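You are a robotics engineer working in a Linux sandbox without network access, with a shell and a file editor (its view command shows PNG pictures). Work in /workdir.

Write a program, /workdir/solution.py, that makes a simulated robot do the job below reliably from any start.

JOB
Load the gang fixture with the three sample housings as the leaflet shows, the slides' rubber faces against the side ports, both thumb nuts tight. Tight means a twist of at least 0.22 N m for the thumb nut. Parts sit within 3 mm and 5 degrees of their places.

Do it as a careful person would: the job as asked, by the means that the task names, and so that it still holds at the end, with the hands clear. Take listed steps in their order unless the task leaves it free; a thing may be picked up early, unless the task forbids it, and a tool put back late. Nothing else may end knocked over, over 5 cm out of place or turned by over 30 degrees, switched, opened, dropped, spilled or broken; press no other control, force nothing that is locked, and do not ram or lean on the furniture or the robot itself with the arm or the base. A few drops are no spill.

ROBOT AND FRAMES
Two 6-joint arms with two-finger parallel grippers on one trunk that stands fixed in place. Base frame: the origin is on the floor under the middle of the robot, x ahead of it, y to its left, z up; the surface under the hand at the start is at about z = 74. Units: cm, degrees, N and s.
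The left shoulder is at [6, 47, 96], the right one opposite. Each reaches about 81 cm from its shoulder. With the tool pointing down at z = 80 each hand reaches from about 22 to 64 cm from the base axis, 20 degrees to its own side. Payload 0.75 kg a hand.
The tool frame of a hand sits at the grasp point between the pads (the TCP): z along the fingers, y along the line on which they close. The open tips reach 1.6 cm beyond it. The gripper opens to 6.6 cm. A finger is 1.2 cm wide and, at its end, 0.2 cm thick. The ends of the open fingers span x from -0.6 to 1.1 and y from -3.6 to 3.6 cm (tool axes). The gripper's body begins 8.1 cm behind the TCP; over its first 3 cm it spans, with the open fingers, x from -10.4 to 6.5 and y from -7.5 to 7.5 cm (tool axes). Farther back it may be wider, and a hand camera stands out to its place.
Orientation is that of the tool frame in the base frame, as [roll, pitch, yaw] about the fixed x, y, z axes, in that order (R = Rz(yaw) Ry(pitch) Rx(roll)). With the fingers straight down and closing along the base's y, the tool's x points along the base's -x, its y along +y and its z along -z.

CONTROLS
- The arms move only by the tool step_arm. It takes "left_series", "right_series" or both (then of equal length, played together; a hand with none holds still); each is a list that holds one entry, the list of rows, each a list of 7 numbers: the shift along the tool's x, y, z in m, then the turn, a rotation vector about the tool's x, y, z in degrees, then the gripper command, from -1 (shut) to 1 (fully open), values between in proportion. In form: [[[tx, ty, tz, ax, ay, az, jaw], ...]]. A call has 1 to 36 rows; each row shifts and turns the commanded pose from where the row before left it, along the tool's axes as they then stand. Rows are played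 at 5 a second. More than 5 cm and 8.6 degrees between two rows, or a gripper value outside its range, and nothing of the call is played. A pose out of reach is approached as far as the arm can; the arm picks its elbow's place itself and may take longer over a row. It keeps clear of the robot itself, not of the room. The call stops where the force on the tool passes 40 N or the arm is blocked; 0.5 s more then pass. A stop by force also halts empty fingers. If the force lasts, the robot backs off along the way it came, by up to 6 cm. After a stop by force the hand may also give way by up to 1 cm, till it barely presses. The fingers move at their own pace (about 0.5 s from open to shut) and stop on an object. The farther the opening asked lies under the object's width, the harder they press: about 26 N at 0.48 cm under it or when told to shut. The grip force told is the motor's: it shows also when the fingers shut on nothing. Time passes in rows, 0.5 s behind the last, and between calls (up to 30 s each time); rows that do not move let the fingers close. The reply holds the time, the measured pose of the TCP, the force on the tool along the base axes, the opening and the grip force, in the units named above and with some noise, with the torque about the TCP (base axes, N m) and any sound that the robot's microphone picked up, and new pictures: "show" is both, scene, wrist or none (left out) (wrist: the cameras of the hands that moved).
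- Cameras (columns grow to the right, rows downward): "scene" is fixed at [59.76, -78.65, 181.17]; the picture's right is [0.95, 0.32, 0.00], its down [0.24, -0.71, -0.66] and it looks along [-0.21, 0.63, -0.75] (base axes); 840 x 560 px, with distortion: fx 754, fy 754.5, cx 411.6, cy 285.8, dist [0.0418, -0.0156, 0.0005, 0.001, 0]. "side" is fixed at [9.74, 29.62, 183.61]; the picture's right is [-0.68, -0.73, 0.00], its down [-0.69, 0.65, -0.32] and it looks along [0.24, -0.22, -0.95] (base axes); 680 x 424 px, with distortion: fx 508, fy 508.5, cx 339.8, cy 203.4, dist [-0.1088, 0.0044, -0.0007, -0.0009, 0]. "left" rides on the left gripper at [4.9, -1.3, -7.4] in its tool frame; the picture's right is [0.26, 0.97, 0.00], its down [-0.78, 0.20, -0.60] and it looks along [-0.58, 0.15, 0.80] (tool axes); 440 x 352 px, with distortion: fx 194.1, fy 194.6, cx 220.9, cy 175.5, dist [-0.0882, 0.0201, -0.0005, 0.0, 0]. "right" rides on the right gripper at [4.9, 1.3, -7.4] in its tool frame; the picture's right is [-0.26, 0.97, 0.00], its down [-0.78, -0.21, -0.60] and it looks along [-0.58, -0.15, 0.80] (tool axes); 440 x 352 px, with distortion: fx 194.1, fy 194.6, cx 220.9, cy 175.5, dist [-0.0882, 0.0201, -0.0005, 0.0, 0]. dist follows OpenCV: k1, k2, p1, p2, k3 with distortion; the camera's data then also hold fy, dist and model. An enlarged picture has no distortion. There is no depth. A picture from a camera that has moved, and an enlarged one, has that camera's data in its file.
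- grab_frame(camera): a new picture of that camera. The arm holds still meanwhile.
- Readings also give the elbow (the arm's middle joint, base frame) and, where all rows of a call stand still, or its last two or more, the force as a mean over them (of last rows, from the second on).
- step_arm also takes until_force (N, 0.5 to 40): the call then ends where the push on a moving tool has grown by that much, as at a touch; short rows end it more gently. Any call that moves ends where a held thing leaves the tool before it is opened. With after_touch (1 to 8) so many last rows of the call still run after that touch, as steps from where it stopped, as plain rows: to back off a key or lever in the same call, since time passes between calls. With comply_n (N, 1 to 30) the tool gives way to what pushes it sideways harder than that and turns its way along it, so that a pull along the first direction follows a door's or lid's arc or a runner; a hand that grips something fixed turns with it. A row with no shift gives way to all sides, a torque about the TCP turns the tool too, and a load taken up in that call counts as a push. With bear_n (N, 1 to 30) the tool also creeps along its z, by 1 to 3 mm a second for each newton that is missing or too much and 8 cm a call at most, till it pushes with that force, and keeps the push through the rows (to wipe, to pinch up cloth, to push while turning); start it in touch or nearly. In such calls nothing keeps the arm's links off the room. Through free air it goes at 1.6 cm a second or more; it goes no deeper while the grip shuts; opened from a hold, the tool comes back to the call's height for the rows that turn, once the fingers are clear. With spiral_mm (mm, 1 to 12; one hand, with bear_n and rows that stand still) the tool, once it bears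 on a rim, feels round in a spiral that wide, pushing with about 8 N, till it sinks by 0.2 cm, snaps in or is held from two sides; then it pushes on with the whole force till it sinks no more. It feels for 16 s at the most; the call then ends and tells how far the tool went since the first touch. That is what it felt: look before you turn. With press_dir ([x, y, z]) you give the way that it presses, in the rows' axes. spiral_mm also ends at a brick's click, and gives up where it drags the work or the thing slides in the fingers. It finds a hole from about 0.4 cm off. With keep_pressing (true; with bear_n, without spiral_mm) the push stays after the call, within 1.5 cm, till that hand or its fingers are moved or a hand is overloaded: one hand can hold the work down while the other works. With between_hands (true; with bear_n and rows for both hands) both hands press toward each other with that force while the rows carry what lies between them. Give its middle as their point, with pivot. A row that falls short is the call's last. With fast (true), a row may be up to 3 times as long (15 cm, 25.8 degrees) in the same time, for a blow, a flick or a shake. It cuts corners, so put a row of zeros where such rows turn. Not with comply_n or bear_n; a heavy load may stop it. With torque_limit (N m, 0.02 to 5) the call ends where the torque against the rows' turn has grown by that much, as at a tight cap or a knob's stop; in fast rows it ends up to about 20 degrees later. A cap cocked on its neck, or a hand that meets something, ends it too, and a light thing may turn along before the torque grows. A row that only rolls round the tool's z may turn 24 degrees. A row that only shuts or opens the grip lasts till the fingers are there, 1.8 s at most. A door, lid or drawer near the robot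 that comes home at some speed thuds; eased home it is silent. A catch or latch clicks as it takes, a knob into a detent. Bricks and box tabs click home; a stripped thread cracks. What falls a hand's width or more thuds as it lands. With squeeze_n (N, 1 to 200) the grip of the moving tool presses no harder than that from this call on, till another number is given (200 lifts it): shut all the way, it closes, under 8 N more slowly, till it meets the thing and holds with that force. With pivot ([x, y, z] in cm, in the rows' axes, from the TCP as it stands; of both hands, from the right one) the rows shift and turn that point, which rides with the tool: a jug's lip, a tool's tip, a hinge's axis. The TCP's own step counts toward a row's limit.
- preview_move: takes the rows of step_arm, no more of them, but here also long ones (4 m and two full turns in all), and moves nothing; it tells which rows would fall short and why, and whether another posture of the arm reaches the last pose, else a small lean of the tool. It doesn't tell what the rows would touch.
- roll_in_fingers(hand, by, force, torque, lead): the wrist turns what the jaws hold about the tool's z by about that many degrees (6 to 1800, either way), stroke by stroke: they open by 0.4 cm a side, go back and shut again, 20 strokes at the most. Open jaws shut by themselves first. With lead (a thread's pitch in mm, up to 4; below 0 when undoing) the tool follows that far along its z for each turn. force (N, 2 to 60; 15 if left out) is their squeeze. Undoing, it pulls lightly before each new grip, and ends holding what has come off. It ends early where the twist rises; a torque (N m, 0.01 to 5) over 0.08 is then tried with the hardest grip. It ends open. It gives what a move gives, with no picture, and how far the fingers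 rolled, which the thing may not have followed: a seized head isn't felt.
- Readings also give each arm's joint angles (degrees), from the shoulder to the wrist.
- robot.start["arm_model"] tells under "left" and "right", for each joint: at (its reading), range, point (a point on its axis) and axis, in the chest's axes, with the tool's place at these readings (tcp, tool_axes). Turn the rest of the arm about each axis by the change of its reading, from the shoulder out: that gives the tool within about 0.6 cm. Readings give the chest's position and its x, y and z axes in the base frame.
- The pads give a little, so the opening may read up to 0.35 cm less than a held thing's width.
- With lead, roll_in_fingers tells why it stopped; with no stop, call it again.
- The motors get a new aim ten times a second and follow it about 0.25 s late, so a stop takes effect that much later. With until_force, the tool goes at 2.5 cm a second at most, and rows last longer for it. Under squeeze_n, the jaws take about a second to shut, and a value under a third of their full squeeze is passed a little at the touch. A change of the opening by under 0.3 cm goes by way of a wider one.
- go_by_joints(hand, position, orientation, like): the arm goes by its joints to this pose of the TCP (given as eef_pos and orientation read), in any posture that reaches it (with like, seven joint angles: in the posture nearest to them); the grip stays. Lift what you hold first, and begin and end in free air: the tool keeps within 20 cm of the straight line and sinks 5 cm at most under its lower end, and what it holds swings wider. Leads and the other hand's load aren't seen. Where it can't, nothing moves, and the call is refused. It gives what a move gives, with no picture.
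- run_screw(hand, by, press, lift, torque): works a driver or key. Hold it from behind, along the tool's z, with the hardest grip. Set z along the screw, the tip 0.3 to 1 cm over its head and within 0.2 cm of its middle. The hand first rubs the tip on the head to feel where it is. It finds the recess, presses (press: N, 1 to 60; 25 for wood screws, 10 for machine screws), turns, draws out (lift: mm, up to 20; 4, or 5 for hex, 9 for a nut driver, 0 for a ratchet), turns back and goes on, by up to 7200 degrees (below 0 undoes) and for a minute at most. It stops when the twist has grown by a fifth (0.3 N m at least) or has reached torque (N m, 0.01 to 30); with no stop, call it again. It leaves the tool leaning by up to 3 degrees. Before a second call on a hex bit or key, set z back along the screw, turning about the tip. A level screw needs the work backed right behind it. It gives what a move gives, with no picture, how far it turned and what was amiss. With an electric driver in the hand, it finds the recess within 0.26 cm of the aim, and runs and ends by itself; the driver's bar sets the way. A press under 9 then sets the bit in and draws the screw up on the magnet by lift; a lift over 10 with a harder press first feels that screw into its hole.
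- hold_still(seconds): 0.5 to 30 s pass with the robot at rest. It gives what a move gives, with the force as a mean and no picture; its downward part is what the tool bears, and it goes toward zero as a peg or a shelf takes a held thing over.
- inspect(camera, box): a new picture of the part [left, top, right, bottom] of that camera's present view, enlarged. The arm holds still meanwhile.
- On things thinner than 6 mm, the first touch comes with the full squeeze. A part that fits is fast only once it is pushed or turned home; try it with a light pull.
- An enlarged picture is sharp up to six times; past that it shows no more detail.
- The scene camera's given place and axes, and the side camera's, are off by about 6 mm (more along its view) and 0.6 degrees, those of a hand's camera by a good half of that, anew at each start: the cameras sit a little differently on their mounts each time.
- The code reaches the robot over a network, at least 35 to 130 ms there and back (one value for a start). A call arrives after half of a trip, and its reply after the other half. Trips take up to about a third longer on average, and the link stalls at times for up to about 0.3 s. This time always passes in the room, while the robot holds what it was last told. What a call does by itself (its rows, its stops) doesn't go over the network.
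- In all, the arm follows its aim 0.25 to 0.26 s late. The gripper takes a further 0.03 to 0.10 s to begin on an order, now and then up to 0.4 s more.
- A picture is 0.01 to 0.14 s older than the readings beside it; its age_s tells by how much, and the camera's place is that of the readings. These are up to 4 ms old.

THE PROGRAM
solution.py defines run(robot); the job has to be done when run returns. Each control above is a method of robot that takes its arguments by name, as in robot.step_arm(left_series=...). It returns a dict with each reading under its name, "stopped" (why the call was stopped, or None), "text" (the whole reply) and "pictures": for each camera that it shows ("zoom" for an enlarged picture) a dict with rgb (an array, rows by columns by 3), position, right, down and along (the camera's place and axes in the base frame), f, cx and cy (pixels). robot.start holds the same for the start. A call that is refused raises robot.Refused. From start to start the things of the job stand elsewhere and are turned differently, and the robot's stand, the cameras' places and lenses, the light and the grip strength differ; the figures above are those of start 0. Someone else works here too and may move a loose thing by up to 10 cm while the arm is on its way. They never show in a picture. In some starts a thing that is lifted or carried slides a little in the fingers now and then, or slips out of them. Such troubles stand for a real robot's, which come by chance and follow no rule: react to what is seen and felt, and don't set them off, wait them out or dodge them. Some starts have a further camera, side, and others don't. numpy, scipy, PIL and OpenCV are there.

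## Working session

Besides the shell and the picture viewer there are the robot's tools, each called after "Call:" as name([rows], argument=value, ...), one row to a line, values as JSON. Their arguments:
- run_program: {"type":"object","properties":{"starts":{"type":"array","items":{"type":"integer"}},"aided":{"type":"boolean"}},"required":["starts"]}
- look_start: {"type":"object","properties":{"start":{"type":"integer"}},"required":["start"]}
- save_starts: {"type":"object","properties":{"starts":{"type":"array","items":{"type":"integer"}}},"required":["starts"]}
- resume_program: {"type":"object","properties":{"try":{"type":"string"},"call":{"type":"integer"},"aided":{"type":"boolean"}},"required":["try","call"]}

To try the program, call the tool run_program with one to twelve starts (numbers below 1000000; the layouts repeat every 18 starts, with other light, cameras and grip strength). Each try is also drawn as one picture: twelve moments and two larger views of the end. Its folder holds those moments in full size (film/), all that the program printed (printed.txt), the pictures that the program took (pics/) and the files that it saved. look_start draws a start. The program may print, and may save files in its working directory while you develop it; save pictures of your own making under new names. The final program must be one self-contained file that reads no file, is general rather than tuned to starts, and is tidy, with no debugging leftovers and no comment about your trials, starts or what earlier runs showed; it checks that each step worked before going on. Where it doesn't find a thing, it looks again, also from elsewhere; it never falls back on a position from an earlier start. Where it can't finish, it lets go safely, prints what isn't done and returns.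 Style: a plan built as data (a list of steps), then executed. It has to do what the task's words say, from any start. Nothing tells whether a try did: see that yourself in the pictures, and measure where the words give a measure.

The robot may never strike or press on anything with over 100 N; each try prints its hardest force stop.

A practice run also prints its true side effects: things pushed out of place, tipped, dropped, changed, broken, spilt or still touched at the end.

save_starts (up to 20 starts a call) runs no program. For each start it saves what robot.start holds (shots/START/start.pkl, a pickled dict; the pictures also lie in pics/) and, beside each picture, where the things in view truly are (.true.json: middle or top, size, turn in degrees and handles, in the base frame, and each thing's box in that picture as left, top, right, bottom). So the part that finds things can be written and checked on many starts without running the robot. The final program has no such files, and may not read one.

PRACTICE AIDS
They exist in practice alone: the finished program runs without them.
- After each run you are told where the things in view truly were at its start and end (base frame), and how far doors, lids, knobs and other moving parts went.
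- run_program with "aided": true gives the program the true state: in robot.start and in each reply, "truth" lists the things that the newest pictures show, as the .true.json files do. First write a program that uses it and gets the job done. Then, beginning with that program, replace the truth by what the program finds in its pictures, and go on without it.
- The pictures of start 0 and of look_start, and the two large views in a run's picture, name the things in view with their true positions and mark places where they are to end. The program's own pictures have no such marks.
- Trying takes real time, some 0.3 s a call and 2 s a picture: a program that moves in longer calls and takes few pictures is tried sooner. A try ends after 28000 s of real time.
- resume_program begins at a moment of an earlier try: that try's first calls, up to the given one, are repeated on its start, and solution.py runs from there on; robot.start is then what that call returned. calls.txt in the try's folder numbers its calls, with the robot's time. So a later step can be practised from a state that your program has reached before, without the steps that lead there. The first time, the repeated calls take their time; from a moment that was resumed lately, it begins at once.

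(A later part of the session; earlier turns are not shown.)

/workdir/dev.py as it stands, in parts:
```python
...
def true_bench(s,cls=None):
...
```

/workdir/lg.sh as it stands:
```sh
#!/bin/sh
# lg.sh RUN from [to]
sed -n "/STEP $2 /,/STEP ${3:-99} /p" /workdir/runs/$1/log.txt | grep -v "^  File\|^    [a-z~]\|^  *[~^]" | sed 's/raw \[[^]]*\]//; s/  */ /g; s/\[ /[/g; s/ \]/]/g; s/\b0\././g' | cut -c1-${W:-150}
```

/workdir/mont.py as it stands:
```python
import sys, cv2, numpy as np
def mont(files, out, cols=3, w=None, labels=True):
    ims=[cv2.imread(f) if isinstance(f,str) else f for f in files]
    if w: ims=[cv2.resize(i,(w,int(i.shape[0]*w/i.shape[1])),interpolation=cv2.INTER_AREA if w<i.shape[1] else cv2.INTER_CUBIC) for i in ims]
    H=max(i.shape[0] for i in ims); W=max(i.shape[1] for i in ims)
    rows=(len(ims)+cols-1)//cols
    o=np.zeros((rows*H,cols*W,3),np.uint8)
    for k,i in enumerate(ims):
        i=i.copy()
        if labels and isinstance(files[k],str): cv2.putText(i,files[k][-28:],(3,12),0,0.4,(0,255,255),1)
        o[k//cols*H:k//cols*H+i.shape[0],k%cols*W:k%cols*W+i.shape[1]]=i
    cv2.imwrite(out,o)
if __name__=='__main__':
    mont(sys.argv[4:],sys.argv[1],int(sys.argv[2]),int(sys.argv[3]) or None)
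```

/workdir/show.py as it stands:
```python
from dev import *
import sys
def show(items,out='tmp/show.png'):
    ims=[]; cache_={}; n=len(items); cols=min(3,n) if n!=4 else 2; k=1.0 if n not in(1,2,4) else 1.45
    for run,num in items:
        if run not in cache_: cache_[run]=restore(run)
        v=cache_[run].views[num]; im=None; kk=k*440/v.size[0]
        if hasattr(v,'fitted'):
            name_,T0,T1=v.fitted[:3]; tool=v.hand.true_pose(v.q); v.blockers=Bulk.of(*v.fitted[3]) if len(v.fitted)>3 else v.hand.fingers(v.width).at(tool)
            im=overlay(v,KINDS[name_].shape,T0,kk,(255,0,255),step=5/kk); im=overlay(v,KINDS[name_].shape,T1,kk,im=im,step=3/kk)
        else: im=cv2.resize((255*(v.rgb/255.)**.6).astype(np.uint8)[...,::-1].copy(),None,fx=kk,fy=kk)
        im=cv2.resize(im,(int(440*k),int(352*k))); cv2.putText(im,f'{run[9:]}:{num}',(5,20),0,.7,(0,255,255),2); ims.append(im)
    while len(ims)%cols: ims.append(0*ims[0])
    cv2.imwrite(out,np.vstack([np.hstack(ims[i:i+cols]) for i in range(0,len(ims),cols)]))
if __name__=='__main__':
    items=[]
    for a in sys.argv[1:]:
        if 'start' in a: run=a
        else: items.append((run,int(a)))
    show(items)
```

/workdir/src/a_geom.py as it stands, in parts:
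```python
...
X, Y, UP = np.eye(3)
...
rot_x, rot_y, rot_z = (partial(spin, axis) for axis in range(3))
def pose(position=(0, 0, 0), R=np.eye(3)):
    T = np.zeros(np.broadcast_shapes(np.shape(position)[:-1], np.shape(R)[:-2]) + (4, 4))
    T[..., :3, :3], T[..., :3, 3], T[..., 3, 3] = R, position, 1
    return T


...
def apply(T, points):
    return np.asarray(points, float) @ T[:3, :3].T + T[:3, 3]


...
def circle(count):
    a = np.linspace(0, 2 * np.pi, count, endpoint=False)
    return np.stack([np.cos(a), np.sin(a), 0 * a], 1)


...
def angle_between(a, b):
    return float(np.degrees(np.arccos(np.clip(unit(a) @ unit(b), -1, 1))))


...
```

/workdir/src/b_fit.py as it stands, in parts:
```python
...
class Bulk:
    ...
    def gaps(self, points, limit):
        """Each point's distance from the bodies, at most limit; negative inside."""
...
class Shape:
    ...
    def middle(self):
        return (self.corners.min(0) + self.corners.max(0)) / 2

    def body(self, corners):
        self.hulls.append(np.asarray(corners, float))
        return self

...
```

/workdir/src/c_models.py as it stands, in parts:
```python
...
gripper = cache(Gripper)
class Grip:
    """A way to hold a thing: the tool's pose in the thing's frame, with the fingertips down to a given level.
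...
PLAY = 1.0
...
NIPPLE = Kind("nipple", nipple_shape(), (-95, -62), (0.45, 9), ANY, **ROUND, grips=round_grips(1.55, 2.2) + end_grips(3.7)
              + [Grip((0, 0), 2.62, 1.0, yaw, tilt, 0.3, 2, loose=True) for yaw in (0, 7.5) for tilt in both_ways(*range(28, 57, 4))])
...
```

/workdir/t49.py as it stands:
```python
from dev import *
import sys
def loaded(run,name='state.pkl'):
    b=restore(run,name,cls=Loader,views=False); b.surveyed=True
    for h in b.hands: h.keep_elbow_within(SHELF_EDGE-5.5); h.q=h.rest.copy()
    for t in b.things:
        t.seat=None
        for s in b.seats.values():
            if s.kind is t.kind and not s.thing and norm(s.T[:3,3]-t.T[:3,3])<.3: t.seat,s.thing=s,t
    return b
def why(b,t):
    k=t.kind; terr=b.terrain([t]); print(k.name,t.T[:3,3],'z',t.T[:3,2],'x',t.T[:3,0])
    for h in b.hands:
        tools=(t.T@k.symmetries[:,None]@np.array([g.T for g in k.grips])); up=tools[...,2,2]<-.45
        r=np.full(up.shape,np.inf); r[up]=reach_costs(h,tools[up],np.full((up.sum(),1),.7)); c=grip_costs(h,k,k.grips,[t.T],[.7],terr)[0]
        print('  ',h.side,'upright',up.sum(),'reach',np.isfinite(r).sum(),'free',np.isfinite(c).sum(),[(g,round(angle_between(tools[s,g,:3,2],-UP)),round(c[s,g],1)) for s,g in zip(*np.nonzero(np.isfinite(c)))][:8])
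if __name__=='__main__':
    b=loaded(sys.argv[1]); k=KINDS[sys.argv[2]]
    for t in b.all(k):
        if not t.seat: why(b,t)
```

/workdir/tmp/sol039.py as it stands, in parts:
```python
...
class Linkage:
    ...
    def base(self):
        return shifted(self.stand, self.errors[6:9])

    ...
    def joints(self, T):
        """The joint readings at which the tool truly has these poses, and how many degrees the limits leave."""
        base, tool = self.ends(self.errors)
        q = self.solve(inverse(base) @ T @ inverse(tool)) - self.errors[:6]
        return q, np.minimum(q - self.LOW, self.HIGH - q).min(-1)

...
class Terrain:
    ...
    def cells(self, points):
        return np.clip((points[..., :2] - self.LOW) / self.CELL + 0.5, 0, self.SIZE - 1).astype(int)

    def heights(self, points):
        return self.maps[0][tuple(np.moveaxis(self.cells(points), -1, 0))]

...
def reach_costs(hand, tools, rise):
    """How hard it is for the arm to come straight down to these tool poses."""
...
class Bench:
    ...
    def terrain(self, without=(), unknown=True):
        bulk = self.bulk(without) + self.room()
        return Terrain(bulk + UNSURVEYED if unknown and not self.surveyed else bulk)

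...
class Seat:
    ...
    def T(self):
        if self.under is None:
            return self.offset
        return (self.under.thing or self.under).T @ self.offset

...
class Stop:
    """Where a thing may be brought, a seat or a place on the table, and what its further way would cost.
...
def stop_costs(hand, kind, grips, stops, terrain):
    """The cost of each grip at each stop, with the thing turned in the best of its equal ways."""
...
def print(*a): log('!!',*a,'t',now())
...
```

View /workdir/tmp/show.png

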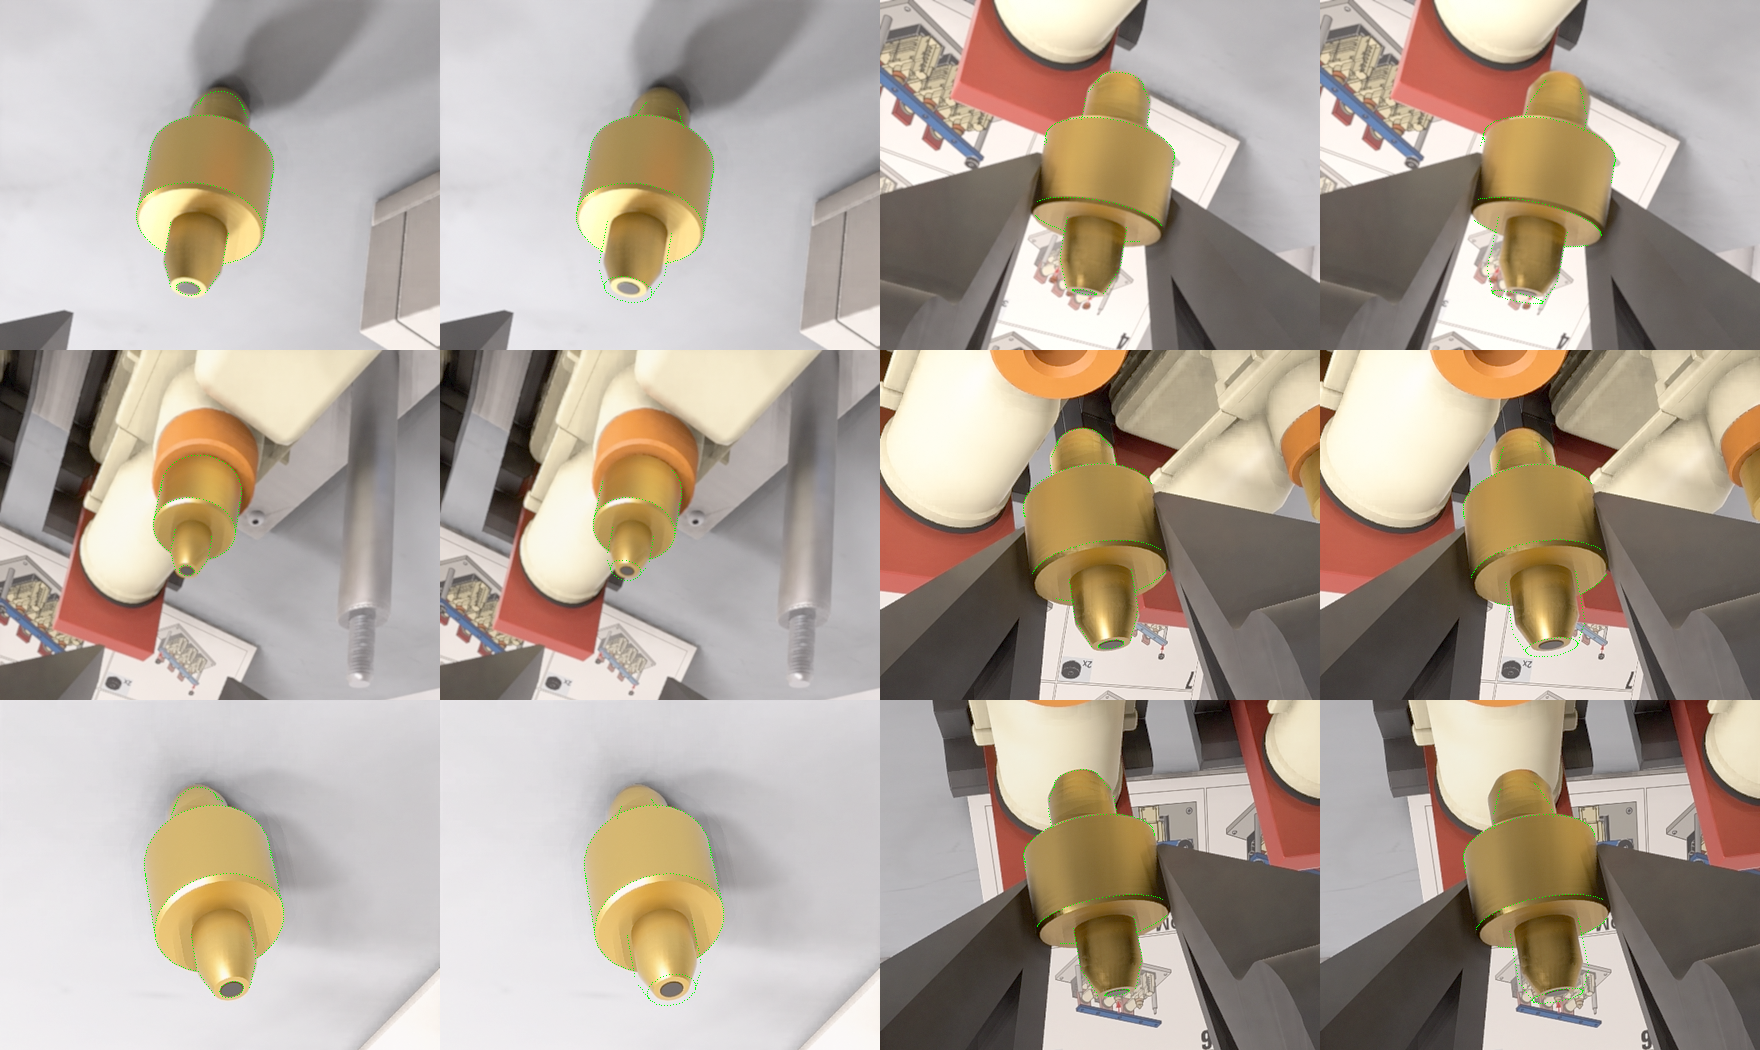

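```bash
cd /workdir && cat t25.py; cat > t55.py <<'E'
from dev import *
import sys
def draw(b,extra=(),k=7):
    terr=b.terrain(); H=terr.maps[0]
    P=lambda p:(int((45-p[1])*k),int((32-p[0])*k))
    xs,ys=np.meshgrid(np.arange(0,58*k),np.arange(0,90*k),indexing='ij')
    pts=np.stack([32-xs/k,45-ys/k,0*xs],-1); h=terr.heights(pts)
    im=cv2.applyColorMap(np.clip(np.sqrt(h/16)*255,0,255).astype(np.uint8),cv2.COLORMAP_VIRIDIS)
    for t in b.things:
        if t.kind.size<5: cv2.putText(im,t.kind.name[:2],P(t.middle+[0,-1.5,0]),0,.45,(255,255,255),1)
    for hd in b.hands:
        s=apply(hd.base(),hd.shoulder)
        for r in (59,75): cv2.circle(im,P(s),r*k,(80,80,255),1)
    for a,c in extra: cv2.arrowedLine(im,P(a),P(c),(0,255,255),1)
    return im
if __name__=='__main__':
    ims=[]
    for s in map(int,sys.argv[1:]):
        b=true_bench(s,Loader); im=draw(b); cv2.putText(im,str(s),(5,25),0,.9,(0,255,255),2); ims.append(im)
        for t in b.things:
            if t.kind.grips and t.middle[0]>8:
                c=min(stop_costs(h,t.kind,t.kind.grips,[Stop(t.T)],b.terrain([t])).min() for h in b.hands); print(s,t.kind.name,t.middle,round(t.T[2,2]),round(c,1))
    while len(ims)%2: ims.append(0*ims[0])
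    cv2.imwrite('tmp/show.png',np.vstack([np.hstack(ims[i:i+2]) for i in range(0,len(ims),2)]))
E
python3 t55.py 5 8 9 10 13 6
```

```text
from dev import *
import sys, dev, resource
dev.log=lambda *a:0
def tilt(T): return angle_between(T[:3,2],-UP)
class Fake(Loader):
    def move(b,m):
        t=m.thing; txt=f'{t.kind.name[:3]}({t.T[0,3]:.0f},{t.T[1,3]:.0f}){m.hand.side[0]}{tilt(m.pick):.0f}'+(f'w{m.grip.width}y{heading(m.grip.T[:3,1])%180-90:.0f}' if t.kind is SLIDE else '')+(f'c{m.grip.cost:.1f}' if m.grip.cost else '')
        if t.seat: t.seat.thing=None
        t.T,t.seat=m.target,m.stop.seat; t.held=m.hand.load=None
        if t.seat: t.seat.thing=t
        if m.stop.sweep is not None: txt+=f' SWEEP{m.stop.sweep[:2].round(1)} face {heading(t.T[:,0]):.0f} tilt{tilt(m.grip.T):.0f}'; m.hand.load=t; t.grip=m.grip; t.held=inverse(m.grip.T)
        b.line.append(txt+'>'+(t.seat.name[:1] if t.seat else f'({t.T[0,3]:.0f},{t.T[1,3]:.0f})')+f'[{m.cost:.0f}]')
    def back_off(b,h): pass
    def search(b,t): t.missing=False
LAST=int(os.environ.get('LAST',21))
for s in map(int,sys.argv[1:]):
    b=true_bench(s,Fake); t0=time.time(); b.line=[]
    for k,(step,*a) in enumerate(PLAN[:LAST]):
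        if k<3: continue
        try: step(b,*a)
        except Trouble as e: b.line.append('FAIL '+str(e)); break
        if k==5: b.line.append('||')
    print('==',s,FIX[s],len(b.line)-1,'moves',round(time.time()-t0),'s',resource.getrusage(0).ru_maxrss>>10,'MB:',' '.join(b.line))
5 slide [  8.7 -23.8   5.9] 1 0.6
5 nipple [11.9  -7.9   1.85] 1 inf
8 slide [  8.6 -24.9   5.9] 1 0.6
8 sleeve [16.2  -5.4   0.93] 1 inf
9 housing [ 8.22 22.8   5.18] 1 0.0
9 sleeve [13.   -8.    0.93] 1 inf
9 nipple [ 15.1  -37.2    1.85] 1 0.7
9 sleeve [ 10.   -22.8    0.93] 1 4.9
9 nipple [13.1 -3.1  1.1] 0 inf
10 nipple [ 14.4  -11.8    1.85] 1 inf
13 nipple [ 12.2  -31.7    1.85] 1 0.6
13 nipple [14.5  -5.3   1.85] 1 inf
13 sleeve [ 12.4  -21.5    0.93] 1 inf
13 nipple [ 15.4  -10.     1.85] 1 inf
6 sleeve [ 14.2  -39.3    0.93] 1 0.9
6 nipple [ 14.2  -29.6    1.85] 1 2.0
6 nipple [ 15.5  -15.5    1.85] 1 6.2
```

View /workdir/tmp/show.png

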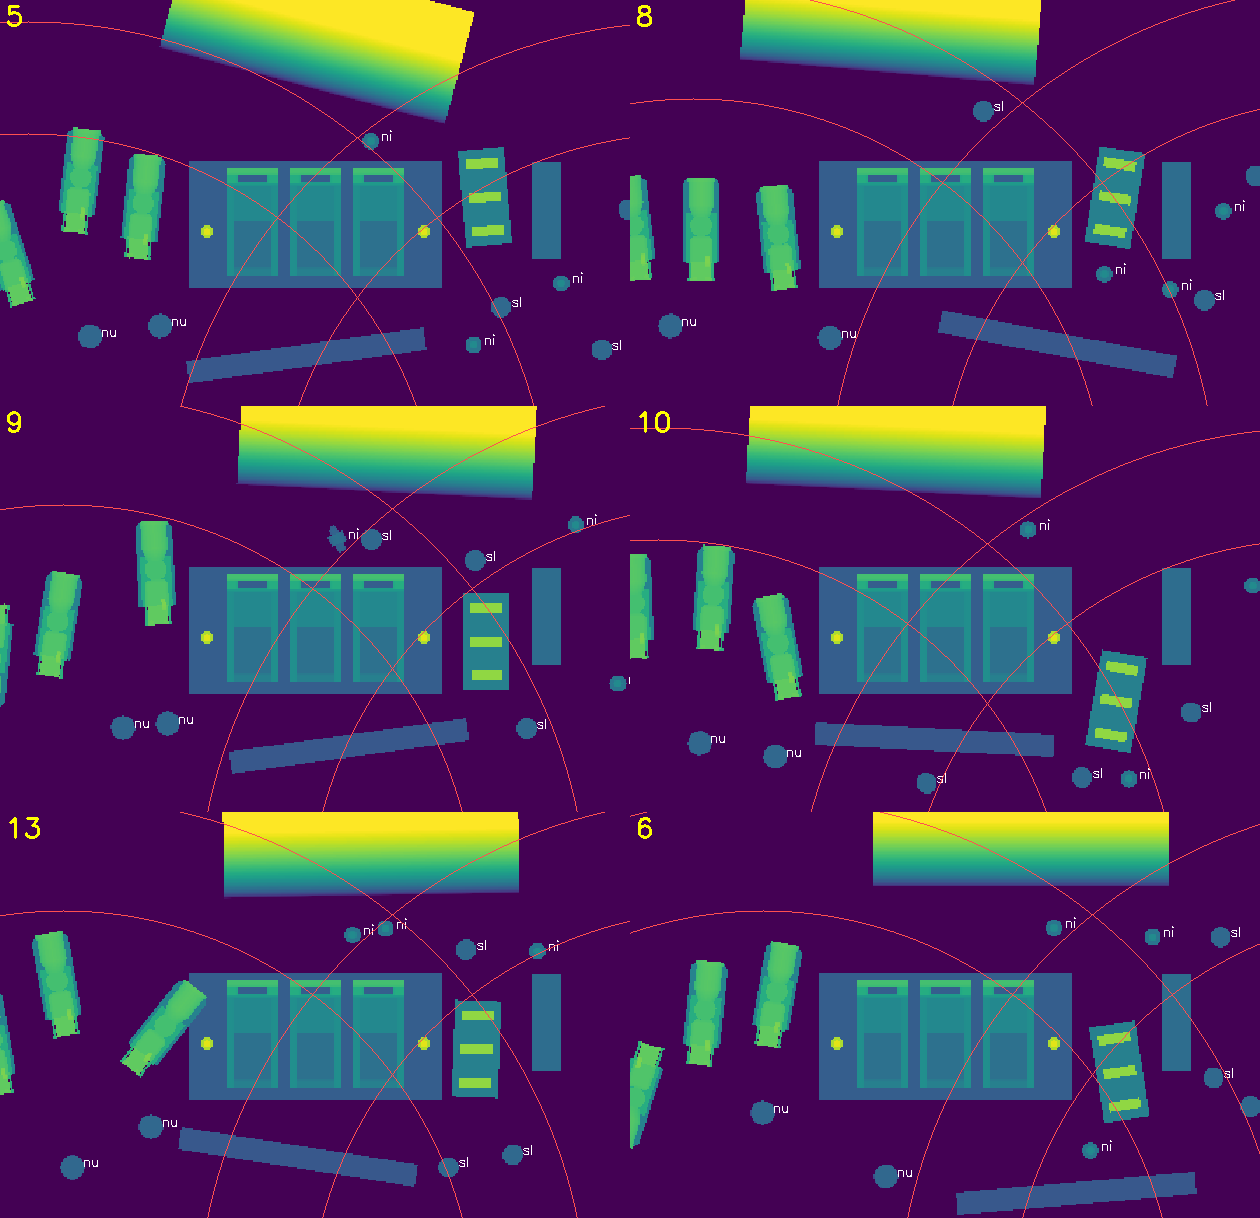

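```bash
cd /workdir && cat > t56.py <<'E'
from t49 import *
def best(b,t,grips,sym):
    terr=b.terrain([t]); k=t.kind; res=[]
    for h in b.hands:
        tools=(t.T@sym[:,None]@np.array([g.T for g in grips])); up=tools[...,2,2]<-.45
        r=np.full(up.shape,np.inf); r[up]=reach_costs(h,tools[up],np.full((up.sum(),1),.7))
        for w in set(g.width for g in grips):
            S,G=np.nonzero(np.isfinite(r)&np.array([g.width==w for g in grips]))
            if not len(S): continue
            sh=gripper(h.sign,round(w+PLAY,1)); TT=tools[S,G]
            tips=terr.gaps(TT,sh.tips,0)[0]; b0,b1=terr.gaps(TT,sh.body,0,1)
            i=np.argmax(np.where(tips>-.02,np.minimum(b0,b1+1),-99)); T=TT[i]
            P=apply(T,sh.body); j=np.argmin(P[:,2]-terr.maps[1][tuple(terr.cells(P).T)])
            res.append((h.side,w,'tips',round(tips[i],2),'b0',round(b0[i],2),'b1',round(b1[i],2),'tilt',round(angle_between(T[:3,2],-UP)),'spare',h.joints(T)[1].round(1),'at',sh.body[j].round(0),P[j].round(0)))
    for r in res: print('     ',*r)
cases=[(loaded('039_start5'),None)]+[(true_bench(s,Loader),s) for s in(5,8,9,10,13)]
for b,s in cases:
    for t in b.things:
        if t.kind.size<5 and t.middle[0]>8 and not t.seat and not np.isfinite(min(stop_costs(h,t.kind,t.kind.grips,[Stop(t.T)],b.terrain([t])).min() for h in b.hands)):
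            print(s,t.kind.name,t.middle); best(b,t,t.kind.grips,t.kind.symmetries)
            lv,w=(1.55,2.2) if t.kind is NIPPLE else (1.1,2.8)
            print('   dense'); best(b,t,[Grip((0,0),lv,w,0,a,lean=l) for a in range(-140,141,3) for l in (0,-12,12,-24,24)],pose(R=rot_z(np.arange(0,360,5))))
E
python3 t56.py
```

```text
None nipple [ 12.53 -18.35   1.1 ]
      right 1.0 tips -0.97 b0 -0.24 b1 -0.24 tilt 34 spare 3.2 at [-1.  2. -2.] [ 10. -22.   3.]
      right 2.2 tips 0.48 b0 0.44 b1 0.38 tilt 34 spare 2.2 at [-1.  3. -2.] [ 11. -23.   3.]
   dense
      right 2.2 tips 0.53 b0 2.9 b1 2.9 tilt 23 spare 2.8 at [-2.  4. -5.] [ 11. -25.   6.]
5 nipple [11.9  -7.9   1.85]
      right 1.0 tips 2.33 b0 -5.71 b1 -8.45 tilt 48 spare 1.2 at [-8. -2. -9.] [  0. -16.   4.]
      right 2.2 tips -5.16 b0 -7.11 b1 -9.76 tilt 49 spare 0.0 at [-8. -2. -9.] [  0. -16.   3.]
   dense
      right 2.2 tips 1.55 b0 -3.46 b1 -4.29 tilt 48 spare 0.2 at [ 2. -3. -4.] [  8. -13.   4.]
8 sleeve [16.2  -5.4   0.93]
      left 2.8 tips 1.1 b0 -1.43 b1 -2.18 tilt 49 spare 0.5 at [ 3. -5. -8.] [ 8. -0.  6.]
   dense
      left 2.8 tips 1.03 b0 0.84 b1 0.48 tilt 35 spare 1.0 at [ -3.  -6. -11.] [8. 5. 8.]
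9 sleeve [13.   -8.    0.93]
      left 2.8 tips 1.12 b0 -2.03 b1 -2.66 tilt 35 spare 0.1 at [-2. -2. -5.] [ 8. -4.  5.]
   dense
      left 2.8 tips 1.0 b0 0.21 b1 -0.87 tilt 34 spare 0.5 at [ 3. -2. -4.] [ 9. -7.  7.]
      right 2.8 tips 0.58 b0 -5.27 b1 -8.07 tilt 49 spare 0.0 at [-10.  -2. -11.] [  3. -22.   3.]
9 nipple [13.1 -3.1  1.1]
      left 2.2 tips 0.07 b0 -3.88 b1 -4.33 tilt 42 spare 1.8 at [-1. -4. -5.] [ 7. -1.  3.]
      left 3.7 tips 0.36 b0 -2.39 b1 -4.47 tilt 30 spare 2.6 at [-1.  4. -2.] [ 8. -2.  3.]
   dense
      left 2.2 tips -0.0 b0 0.44 b1 -0.49 tilt 27 spare 0.1 at [ 4. -0. -7.] [8. 0. 7.]
10 nipple [ 14.4  -11.8    1.85]
      right 1.0 tips 2.62 b0 3.41 b1 -0.44 tilt 52 spare 0.7 at [-0.  4. -5.] [  8. -13.   7.]
      right 2.2 tips 1.57 b0 -1.11 b1 -3.07 tilt 49 spare 0.5 at [-1. -4. -5.] [  8. -13.   5.]
   dense
      right 2.2 tips 1.55 b0 0.7 b1 -1.44 tilt 58 spare 0.5 at [-2.  4. -5.] [  8. -13.   6.]
13 nipple [14.5  -5.3   1.85]
      left 1.0 tips 2.62 b0 0.26 b1 -0.52 tilt 48 spare 0.7 at [ 3. -4. -8.] [9. 2. 7.]
      left 2.2 tips 1.55 b0 -1.38 b1 -2.64 tilt 35 spare 3.0 at [ 6. -0. -7.] [9. 2. 5.]
   dense
      left 2.2 tips 1.56 b0 2.29 b1 0.63 tilt 31 spare 0.9 at [-3. -4. -9.] [9. 3. 9.]
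13 sleeve [ 12.4  -21.5    0.93]
      right 2.8 tips 1.1 b0 -0.06 b1 -1.83 tilt 28 spare 1.6 at [ 3. -6. -9.] [  4. -26.   9.]
   dense
      right 2.8 tips 1.11 b0 4.39 b1 4.39 tilt 26 spare 1.2 at [-1. -3. -2.] [  9. -24.   4.]
13 nipple [ 15.4  -10.     1.85]
      left 1.0 tips 2.64 b0 -1.62 b1 -2.54 tilt 44 spare 0.9 at [-2.  4. -4.] [  8. -10.   5.]
      left 2.2 tips 0.27 b0 -3.52 b1 -3.53 tilt 49 spare 1.3 at [-2.  2. -5.] [ 9. -8.  4.]
      right 1.0 tips 2.62 b0 -0.97 b1 -3.48 tilt 56 spare 0.0 at [ 3.  4. -4.] [  9. -12.   4.]
   dense
      left 2.2 tips 0.32 b0 -0.45 b1 -0.98 tilt 44 spare 0.2 at [ -3.  -6. -11.] [9. 2. 7.]
```

```bash
cd /workdir && W=150 ./lg.sh 039_start10 9 11 | grep -v "look .* fixture\|line up\|short\|candidate\|trim" | awk '!/insert/ || (++n%4==0)' | head -90
```

```text
STEP 9 load middle slide t 490.9 cpu 248.17 MB 322
 carry left slide [-19.05 11. -.05] to middle slide [6.65 . 2.2] sweep None tilt 36 yaw -90 w 4.38 cost 6.01 t 490.9
 look 39 slide 0 [. -.18 -.12 -.06 -.14 -.39] .68 479 1.74
 look 39 slide 1 [. -.19 -.19 -.01 -.15 -.34] .68 481 1.04
 width 4.35 4.38 [-.14 .08 -.04]
 look 40 slide 0 [.15 -.01 . -.11 .28 .25] .65 310 1.69
 look 40 slide 1 [.22 .01 -.13 -.11 -3.12 .44] .94 433 .41
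 look 42 slide 0 [.03 .01 .04 .04 -.1 -.08] .94 438 .18
 insert .9 [-.35 .05 -8.68] [5.0, -5.3, 1.1]
 look 44 slide 0 [.05 -.01 -.02 .11 -.31 -.2] .93 437 .8
 insert 1.3 [-.67 .14 -8.6] [12.3, -12.9, 3.1]
 look 46 slide 0 [.05 . -.03 .1 -.32 -.21] .93 438 .88
 look 48 slide 0 [.02 . -.02 .04 -.16 -.08] .93 437 .2
 insert .9 [-.39 -.04 -8.56] [-9.2, 10.3, .6]
 look 50 slide 0 [.18 .01 -.13 .17 -1.02 -.34] .87 433 8.94
 TRUTH slide centre [4. 1. 20.] believed [5.54 1.02 19.46] foot 14.8 yaw -90.0 tilt 16
 TRUTH slide centre [-10.1 -24.4 5.9] believed [5.54 1.02 19.46] foot .6 yaw -100.0 tilt 0
 TRUTH slide centre [-14.9 -23.6 5.9] believed [5.54 1.02 19.46] foot .6 yaw -100.0 tilt 0
!! load: the slide has slid in the fingers t 653.8
 carry left slide [5.62 1.04 14.16] to left slide [6.65 9. 2.2] sweep None tilt 31 yaw -90 w 4.38 cost 12.44 t 655.1
 look 51 slide 0 [. .01 -.07 .05 -.18 -.09] .86 436 .42
 insert .9 [-.26 .17 -8.] [-3.1, 3.7, 2.3]
 look 53 slide 0 [.14 -.02 -. .06 -.6 -.11] .78 411 3.21
 insert .9 [-.48 -.04 -7.79] [2.2, -1.3, 6.0]
 look 55 slide 0 [.09 -.01 -.01 -.05 -.59 .11] .77 407 2.59
 insert .9 [-.68 .01 -7.42] [5.3, -3.2, 7.3]
 insert .9 [.25 .23 -4.37] [7.3, -6.4, 2.2]
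 insert .9 [.19 .18 -.23] [-7.8, 5.4, 3.4]
 look 57 slide 0 [.09 -.11 . .17 -.03 -.24] .36 41 .59
 look 57 slide 1 [.02 -.13 . 1.53 -1.35 2.76] .54 50 2.26
 put off .15 3.43
 TRUTH slide centre [2.7 9.5 11.6] believed [6.65 9. 7.5] foot 10.6 yaw -91.0 tilt 90
 carry left slide [6.65 9. 2.2] to middle slide [6.65 . 2.2] sweep None tilt 36 yaw 90 w 4.38 cost 4.47 t 755.6
 look 58 slide 0 [.08 .65 -.05 .09 . -1.21] .35 112 5.51
 look 58 slide 1 [1. .64 .1 .2 .02 -1.13] .41 130 2.65
 TRUTH slide centre [2.7 9.5 11.6] believed [6.65 9. 7.5] foot 10.6 yaw -91.0 tilt 90
 TRUTH slide centre [-10.1 -24.4 5.9] believed [6.65 9. 7.5] foot .6 yaw -100.0 tilt 0
 TRUTH slide centre [-14.9 -23.6 5.9] believed [6.65 9. 7.5] foot .6 yaw -100.0 tilt 0
!! load: a slide is not where it was t 766.9
 search slide 8 [.09, .08, .47] [.21 .21 .95 4.87 7.34 2.17]
 search slide 14 [.0, .22, .53, .62] [-.06 .22 .97 -3.17 2.49 1.83]
 search slide 28 [.19, .13, .24, .2, .5] [.06 . 1. 5.87 8.5 1.93]
 search slide 99 [.0, .16, .0, .0, .5] [.06 . 1. 5.87 8.5 1.93]
 TRUTH slide centre [2.7 9.5 11.6] believed [6.65 9. 7.5] foot 10.6 yaw -91.0 tilt 90
 TRUTH slide centre [-10.1 -24.4 5.9] believed [6.65 9. 7.5] foot .6 yaw -100.0 tilt 0
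 TRUTH slide centre [-14.9 -23.6 5.9] believed [6.65 9. 7.5] foot .6 yaw -100.0 tilt 0
!! load: a slide is not to be found t 950.1
 search slide 8 [.19, .1, .62] [-.02 .15 .99 6.43 8.17 3.47]
 search slide 14 [.62, .07, .58, .57] [.02 -1. . 8.74 6.05 2.24]
 search slide 28 [.12, .07, .03, .17, .56] [-.09 -.14 .99 7.87 10.7 2.43]
 search slide 99 [.0, .0, .16, .13, .56] [-.09 -.14 .99 7.87 10.7 2.43]
 TRUTH slide centre [2.7 9.5 11.6] believed [6.65 9. 7.5] foot 10.6 yaw -91.0 tilt 90
 TRUTH slide centre [-10.1 -24.4 5.9] believed [6.65 9. 7.5] foot .6 yaw -100.0 tilt 0
 TRUTH slide centre [-14.9 -23.6 5.9] believed [6.65 9. 7.5] foot .6 yaw -100.0 tilt 0
!! load: a slide is not to be found t 1167.8
 search slide 8 [.15, .32, .66, .64] [.24 .09 .97 4.8 8.61 3.05]
 search slide 14 [.17, .26, .58, .73] [-.96 .1 .28 8.42 2.23 2.4]
 search slide 28 [.0, .0, .06, .14, .61] [.07 .1 .99 6.53 8.46 1.72]
 search slide 99 [.0, .55, .0, .2, .61, .74] [.15 .08 .99 -.32 11.95 .73]
 rubber [-.91 .54 . .89] [-.02 -1. .09 .15 .08 .99]
 TRUTH slide centre [2.7 9.5 11.6] believed [.47 12.38 5.96] foot 10.6 yaw -91.0 tilt 90
 TRUTH slide centre [-10.1 -24.4 5.9] believed [.47 12.38 5.96] foot .6 yaw -100.0 tilt 0
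 TRUTH slide centre [-14.9 -23.6 5.9] believed [.47 12.38 5.96] foot .6 yaw -100.0 tilt 0
 carry left slide [-14.87 -23.56 .54] to middle slide [6.65 . 2.2] sweep None tilt 48 yaw 0 w 1.2 cost 9.34 t 1372.0
 look 128 slide 0 [-.15 -.31 .14 -.01 -.03 -.8] .89 326 2.81
 width 1.12 1.2 [-.03 .05 .08]
 look 129 slide 0 [.03 -.01 .07 -.05 .11 -.44] .83 251 2.21
 insert .9 [.08 -.03 -4.75] [19.0, -9.8, -1.9]
 insert .9 [-.11 .2 -2.14] [.7, -1.4, 2.9]
 insert 1.3 [-.1 .41 -.06] [2.9, -2.3, 7.0]
 look 131 slide 0 [-.11 -.26 .19 .09 .14 .05] .75 83 3.6
 put off .34 .17
 TRUTH slide centre [6.6 . 7.5] believed [6.65 . 7.5] foot 2.2 yaw -90.0 tilt 0
STEP 10 load left slide t 1493.8 cpu 785.93 MB 322
 carry right slide [-9.93 -24.37 .62] to None [-20.5 -13. .] sweep None tilt 0 yaw 180 w 1.2 cost 9.7 t 1435.9
 look 132 slide 0 [-.19 -. -.04 -.07 -.07 .45] .77 339 .71
 width 1.14 1.2 [-.02 .03 .07]
 look 133 slide 0 [-.04 -.05 .04 .17 .27 .4] .89 271 1.59
 set down [-.16 -.1 .05]
 look 134 slide 0 [.11 .16 -.07 -.12 -.03 -.2] .8 424 .98
 TRUTH slide centre [-20.4 -12.8 5.3] believed [-20.39 -12.84 5.23] foot .0 yaw -150.0 tilt 0
 carry left slide [-20.39 -12.85 -.07] to left slide [6.65 9. 2.2] sweep None tilt 23 yaw 90 w 4.38 cost 1.52 t 1508.8
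 look 135 slide 0 [-.02 -.08 -.01 -.38 -.16 -.09] .71 304 2.73
 look 135 slide 1 [-.03 -.07 .02 -.52 -.23 -.18] .7 303 1.32
 width 4.35 4.38 [.07 -.03 .19]
 look 136 slide 0 [-.01 .03 .01 -.23 -.31 .42] .83 254 1.13
 insert .9 [-.07 . -5.51] [2.2, -.6, 1.3]
 insert .9 [-.62 -.17 -2.44] [3.0, -1.4, 1.7]
 insert .9 [-.51 .06 -.94] [-.6, 3.0, 2.4]
 look 138 slide 0 [-.23 .05 -.21 -.01 -.48 -.11] .5 63 3.74
```

```bash
cd /workdir && W=150 ./lg.sh 039_start2 15 18 | grep -v "look .* fixture\|line up\|short\|candidate\|trim" | awk '!/insert/ || (++n%5==0)' | sed -n '20,95p'
```

```text
 look 107 nipple 0 [.03 -.15 -.1 .02 -.02 -.] .86 223 1.01
 width 2.05 2.2 [-.12 .04 .01]
 look 108 nipple 0 [.12 .11 .07 .02 .05 -.05] .67 125 1.68
 look 108 nipple 1 [.13 .12 .04 -1.03 1.02 -.1] .78 146 .3
 look 109 sleeve 0 [-.14 .11 -.02 .01 -.01 -.] .9 154 1.42
 look 110 sleeve 0 [-.11 .11 -.04 .01 -.01 -.] .88 106 1.19
 look 110 nipple 0 [-.01 .02 .03 .06 -.08 -.] .87 117 .08
 put off .04 .1
 TRUTH nipple centre [-1.1 .2 11.8] believed [-.97 . 11.79] foot 10.0 yaw -58.0 tilt 0
STEP 17 load right nipple t 1424.9 cpu 236.41 MB 327
 carry left nipple [11.43 9.74 1.1] to right nipple [-.97 -9. 9.94] sweep None tilt 42 yaw 90 w 2.2 cost 11.0 t 1388.8
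 look 111 nipple 0 [-.04 -.05 -.05 . . -1.32] .69 178 .67
 look 111 nipple 1 [-.04 -.06 -.06 . . -1.63] .71 183 .18
 look 111 nipple 0 [-.04 -.04 -.05 . . -1.45] .78 207 .77
 TRUTH nipple centre [11.3 11.6 1.1] believed [11.32 11.55 1.05] foot -.4 yaw .0 tilt 90
 TRUTH nipple centre [-.9 8.8 11.8] believed [11.32 11.55 1.05] foot 10.0 yaw -52.0 tilt 0
 TRUTH nipple centre [-1.1 .2 11.8] believed [11.32 11.55 1.05] foot 10.0 yaw -58.0 tilt 0
!! load: a nipple lies the other way round t 1444.0
 carry left slide [6.65 9. 2.2] to None [11.87 8.42 .7] sweep [. 5.7 .] tilt 8 yaw 0 w 1.2 cost 3.53 t 1446.8
 look 112 slide 0 [.01 .04 -.02 -.03 -.12 -.13] .77 306 .29
 width 1.13 1.2 [.13 -.09 -.09]
 look 113 slide 0 [.12 .06 -.01 .36 -.1 -.15] .8 245 2.3
 sweep [.15 -.08 .33]
 sweep [.08 . .12]
 sweep [-.02 -.02 -.09]
 TRUTH slide centre [11.9 13.5 12.1] believed [11.69 8.5 12.44] foot 6.8 yaw 10.0 tilt 1
 carry left slide [11.74 8.48 7.14] to None [6.5 24.5 .] sweep None tilt 8 yaw 0 w 1.2 cost 8.55 t 1496.7
 look 114 slide 0 [.01 -. -.03 -.13 -.1 .03] .77 245 .26
 set down [.17 -.04 .07]
 look 115 slide 0 [-.28 .03 -.02 .03 -.12 .31] .63 315 1.23
 look 115 slide 1 [-.28 .03 -.01 .03 -.23 .31] .64 320 .35
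 TRUTH slide centre [6.1 24.5 5.3] believed [6.22 24.53 5.28] foot .0 yaw -15.0 tilt 0
 search nipple 8 [1.15] [-.13 .99 . 10.83 14.52 1.12]
 TRUTH nipple centre [10.6 16.4 1.1] believed [10.6 16.36 1.12] foot -.4 yaw 10.0 tilt 90
 TRUTH nipple centre [-1.1 8.8 11.8] believed [10.6 16.36 1.12] foot 10.0 yaw -52.0 tilt 0
 TRUTH nipple centre [-1.1 .2 11.8] believed [10.6 16.36 1.12] foot 10.0 yaw -58.0 tilt 0
 carry left slide [6.23 24.54 -.02] to left slide [6.65 9. 2.2] sweep None tilt 8 yaw 0 w 1.2 cost .45 t 1523.4
 look 118 slide 0 [-.07 -.02 -.05 -.07 -.04 .14] .71 357 .33
 look 118 slide 1 [-.06 -.02 -.06 -.09 -.06 .13] .71 358 .15
 width 1.13 1.2 [.03 -.07 -.03]
 look 119 slide 0 [.03 -.06 .01 -.05 .04 -.46] .84 263 .73
 insert .9 [-.09 .02 -8.71] [10.6, -5.2, .5]
 insert .9 [-.01 -.01 -5.05] [11.1, -5.8, -.8]
 insert .9 [-.03 .04 -.07] [-9.9, 4.3, -1.7]
 look 121 slide 0 [.05 .03 -.02 .22 -.31 -.19] .65 86 .43
 look 121 slide 1 [.28 -.24 .5 -3.37 -3.33 1.32] .76 121 3.3
 put off .58 4.92
 look 122 slide 0 [.07 .04 .02 .2 -.62 .1] .59 89 1.03
 look 122 slide 1 [.26 -.21 .23 -3.74 -3.18 .7] .92 150 2.18
 put off .36 4.95
 TRUTH slide centre [6.6 9. 7.5] believed [6.87 8.84 7.73] foot 2.2 yaw -90.0 tilt 0
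 carry left slide [7.16 8.5 2.45] to left slide [6.65 9. 2.2] sweep None tilt 8 yaw 90 w 4.38 cost .43 t 1568.4
 look 123 slide 0 [-.12 -.1 .06 -.07 .04 -2.5] .4 156 2.16
 look 123 slide 1 [-.14 -.11 .06 -.18 .23 -2.77] .41 161 .7
 TRUTH slide centre [6.6 9. 7.5] believed [6.87 8.84 7.73] foot 2.2 yaw -90.0 tilt 0
 TRUTH slide centre [6.6 . 7.5] believed [6.87 8.84 7.73] foot 2.2 yaw -90.0 tilt 0
 TRUTH slide centre [6.6 -9. 7.5] believed [6.87 8.84 7.73] foot 2.2 yaw -90.0 tilt 1
!! load: a slide is not where it was t 1576.0
 search slide 8 [.61, .77, .88, .75, .94] [-.2 -.04 .98 7.43 8.79 1.44]
 rubber [. . . .] [.98 .08 .2 -.2 -.04 .98]
 TRUTH slide centre [6.6 9. 7.5] believed [6.37 8.6 6.63] foot 2.2 yaw -90.0 tilt 0
 TRUTH slide centre [6.6 . 7.5] believed [6.37 8.6 6.63] foot 2.2 yaw -90.0 tilt 0
 TRUTH slide centre [6.6 -9. 7.5] believed [6.37 8.6 6.63] foot 2.2 yaw -90.0 tilt 1
 rubber [. . . .] [.98 .08 .2 -.2 -.04 .98]
 rubber [. -.89 . .75] [-.98 -.08 -.2 .2 .04 -.98]
!! load: a slide cannot be gripped where it seems to be t 1603.2
 search slide 8 [.0, .75, .9, .87] [.15 -.11 -.98 6.82 9.75 12.19]
 rubber [. . . .] [-.99 -. -.15 -.15 .11 .98]
 TRUTH slide centre [6.6 9. 7.5] believed [7.61 9.17 6.98] foot 2.2 yaw -90.0 tilt 0
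 TRUTH slide centre [6.6 . 7.5] believed [7.61 9.17 6.98] foot 2.2 yaw -90.0 tilt 0
 TRUTH slide centre [6.6 -9. 7.5] believed [7.61 9.17 6.98] foot 2.2 yaw -90.0 tilt 1
 rubber [-.02 . .89 .] [-.99 -. -.15 .15 -.11 -.98]
!! load: a slide cannot be gripped where it seems to be t 1627.1
 search slide 8 [.0, .65, .88, .84] [.04 .02 -1. 6.69 9.07 12.8]
 search slide 14 [.35, .91, .93, .78, .89] [.02 .01 -1. 6.65 9.07 12.72]
 rubber [.83 . -.84 .08] [-1. . -.02 .02 .01 -1.]
```

```bash
cd /workdir && python3 show.py 039_start2 121 122 039_start10 57 131 40 50
```

```text
(no output)
```

View /workdir/tmp/show.png

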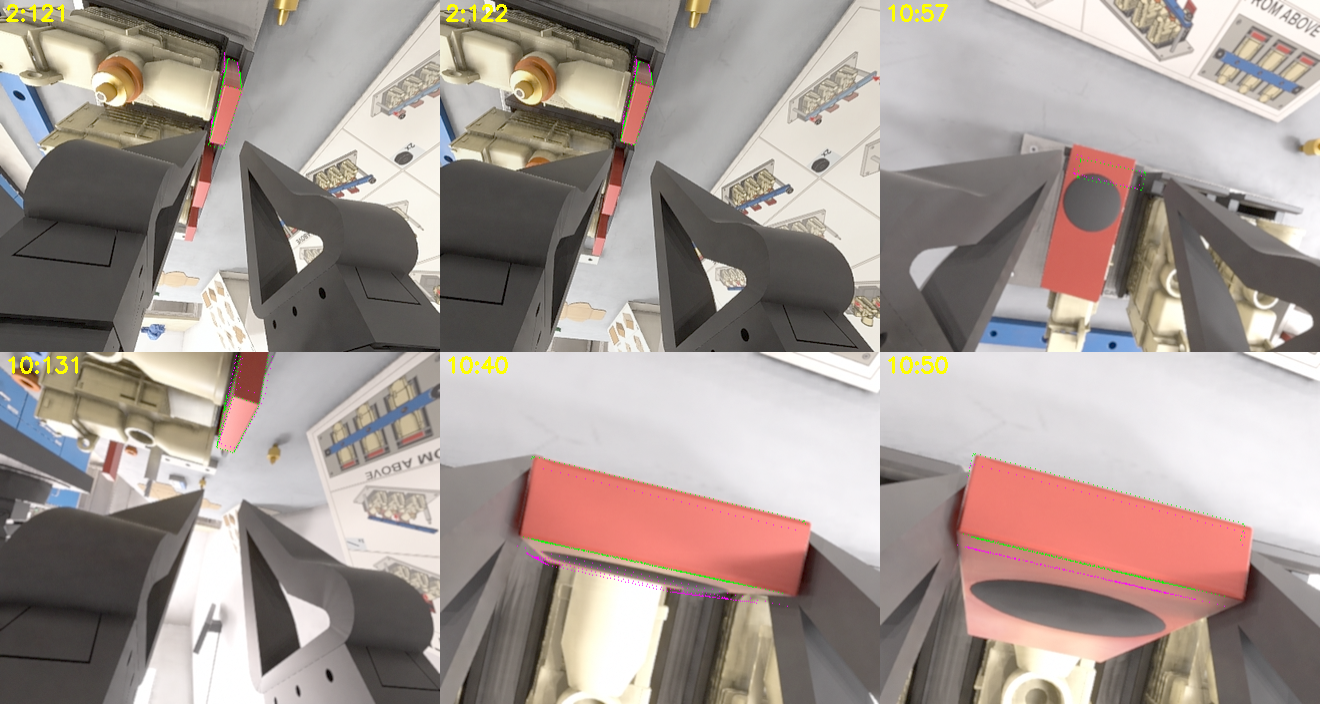

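```bash
cd /workdir && awk '$2>1735 && $2<1752' runs/039_start1/calls.txt | cut -c1-260; (V=0 timeout 560 python3 t48.py housing,sleeve,nipple,nut,bar,fixture 039_start14 039_start17 > tmp/a.txt 2>&1 &) ; V=0 timeout 560 python3 t48.py housing,sleeve,nipple,nut,bar,fixture 039_start11 2>&1 | tail -20; sleep 20; cat tmp/a.txt
```

```text
955 1735.5 s step_arm
956 1743.3 s step_arm
957 1744.3 s step_arm
958 1748.2 s step_arm
959 1749.6 s step_arm
960 1750.6 s step_arm
961 1751.5 s step_arm
('housing', 'T') 4 old [0.65 0.67 0.68] new [0.64 0.65 0.66] counts [427.2 452.5] [263.55 299.5 ]
('housing', 'H') 5 old [0.62 0.64 0.66] new [0.67 0.68 0.69] counts [396.4 421. ] [228.6 296. ]
('fixture', 'T') 23 old [0. 0. 0.] new [0. 0. 0.] counts [0. 0.] [0. 0.]
('housing', 'P') 8 old [0.55 0.59 0.63] new [0.44 0.56 0.64] counts [ 82.2 206.5] [116.3 149. ]
('sleeve', 'T') 4 old [0.89 0.92 0.95] new [0.93 0.95 0.97] counts [310.6 314. ] [275.75 282.  ]
('sleeve', 'H') 4 old [0.76 0.77 0.79] new [0.8  0.82 0.84] counts [255.6 261. ] [224.9 247.5]
('sleeve', 'P') 7 old [0.82 0.85 0.87] new [0.49 0.81 0.83] counts [133.9 153. ] [ 91.6 118. ]
('nipple', 'T') 5 old [0.85 0.87 0.88] new [0.87 0.89 0.92] counts [224. 248.] [199.2 214. ]
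('nipple', 'H') 4 old [0.76 0.78 0.78] new [0.78 0.79 0.8 ] counts [156.75 162.5 ] [136.75 147.5 ]
('nipple', 'P') 3 old [0.76 0.81 0.89] new [0.74 0.81 0.89] counts [103.3 124. ] [ 82. 109.]
('bar', 'T') 1 old [0.93 0.93 0.93] new [0.92 0.92 0.92] counts [328. 328.] [137. 137.]
('bar', 'H') 1 old [0.85 0.85 0.85] new [0.76 0.76 0.76] counts [335. 335.] [95. 95.]
('bar', 'P') 2 old [0.93 0.94 0.94] new [0.94 0.94 0.94] counts [244.25 264.5 ] [84.2 86. ]
('nut', 'T') 4 old [0.71 0.72 0.74] new [0.73 0.74 0.76] counts [211.05 219.  ] [183.9 191.5]
('nut', 'H') 3 old [0.73 0.73 0.74] new [0.75 0.76 0.77] counts [196.4 218. ] [187.5 201. ]
```

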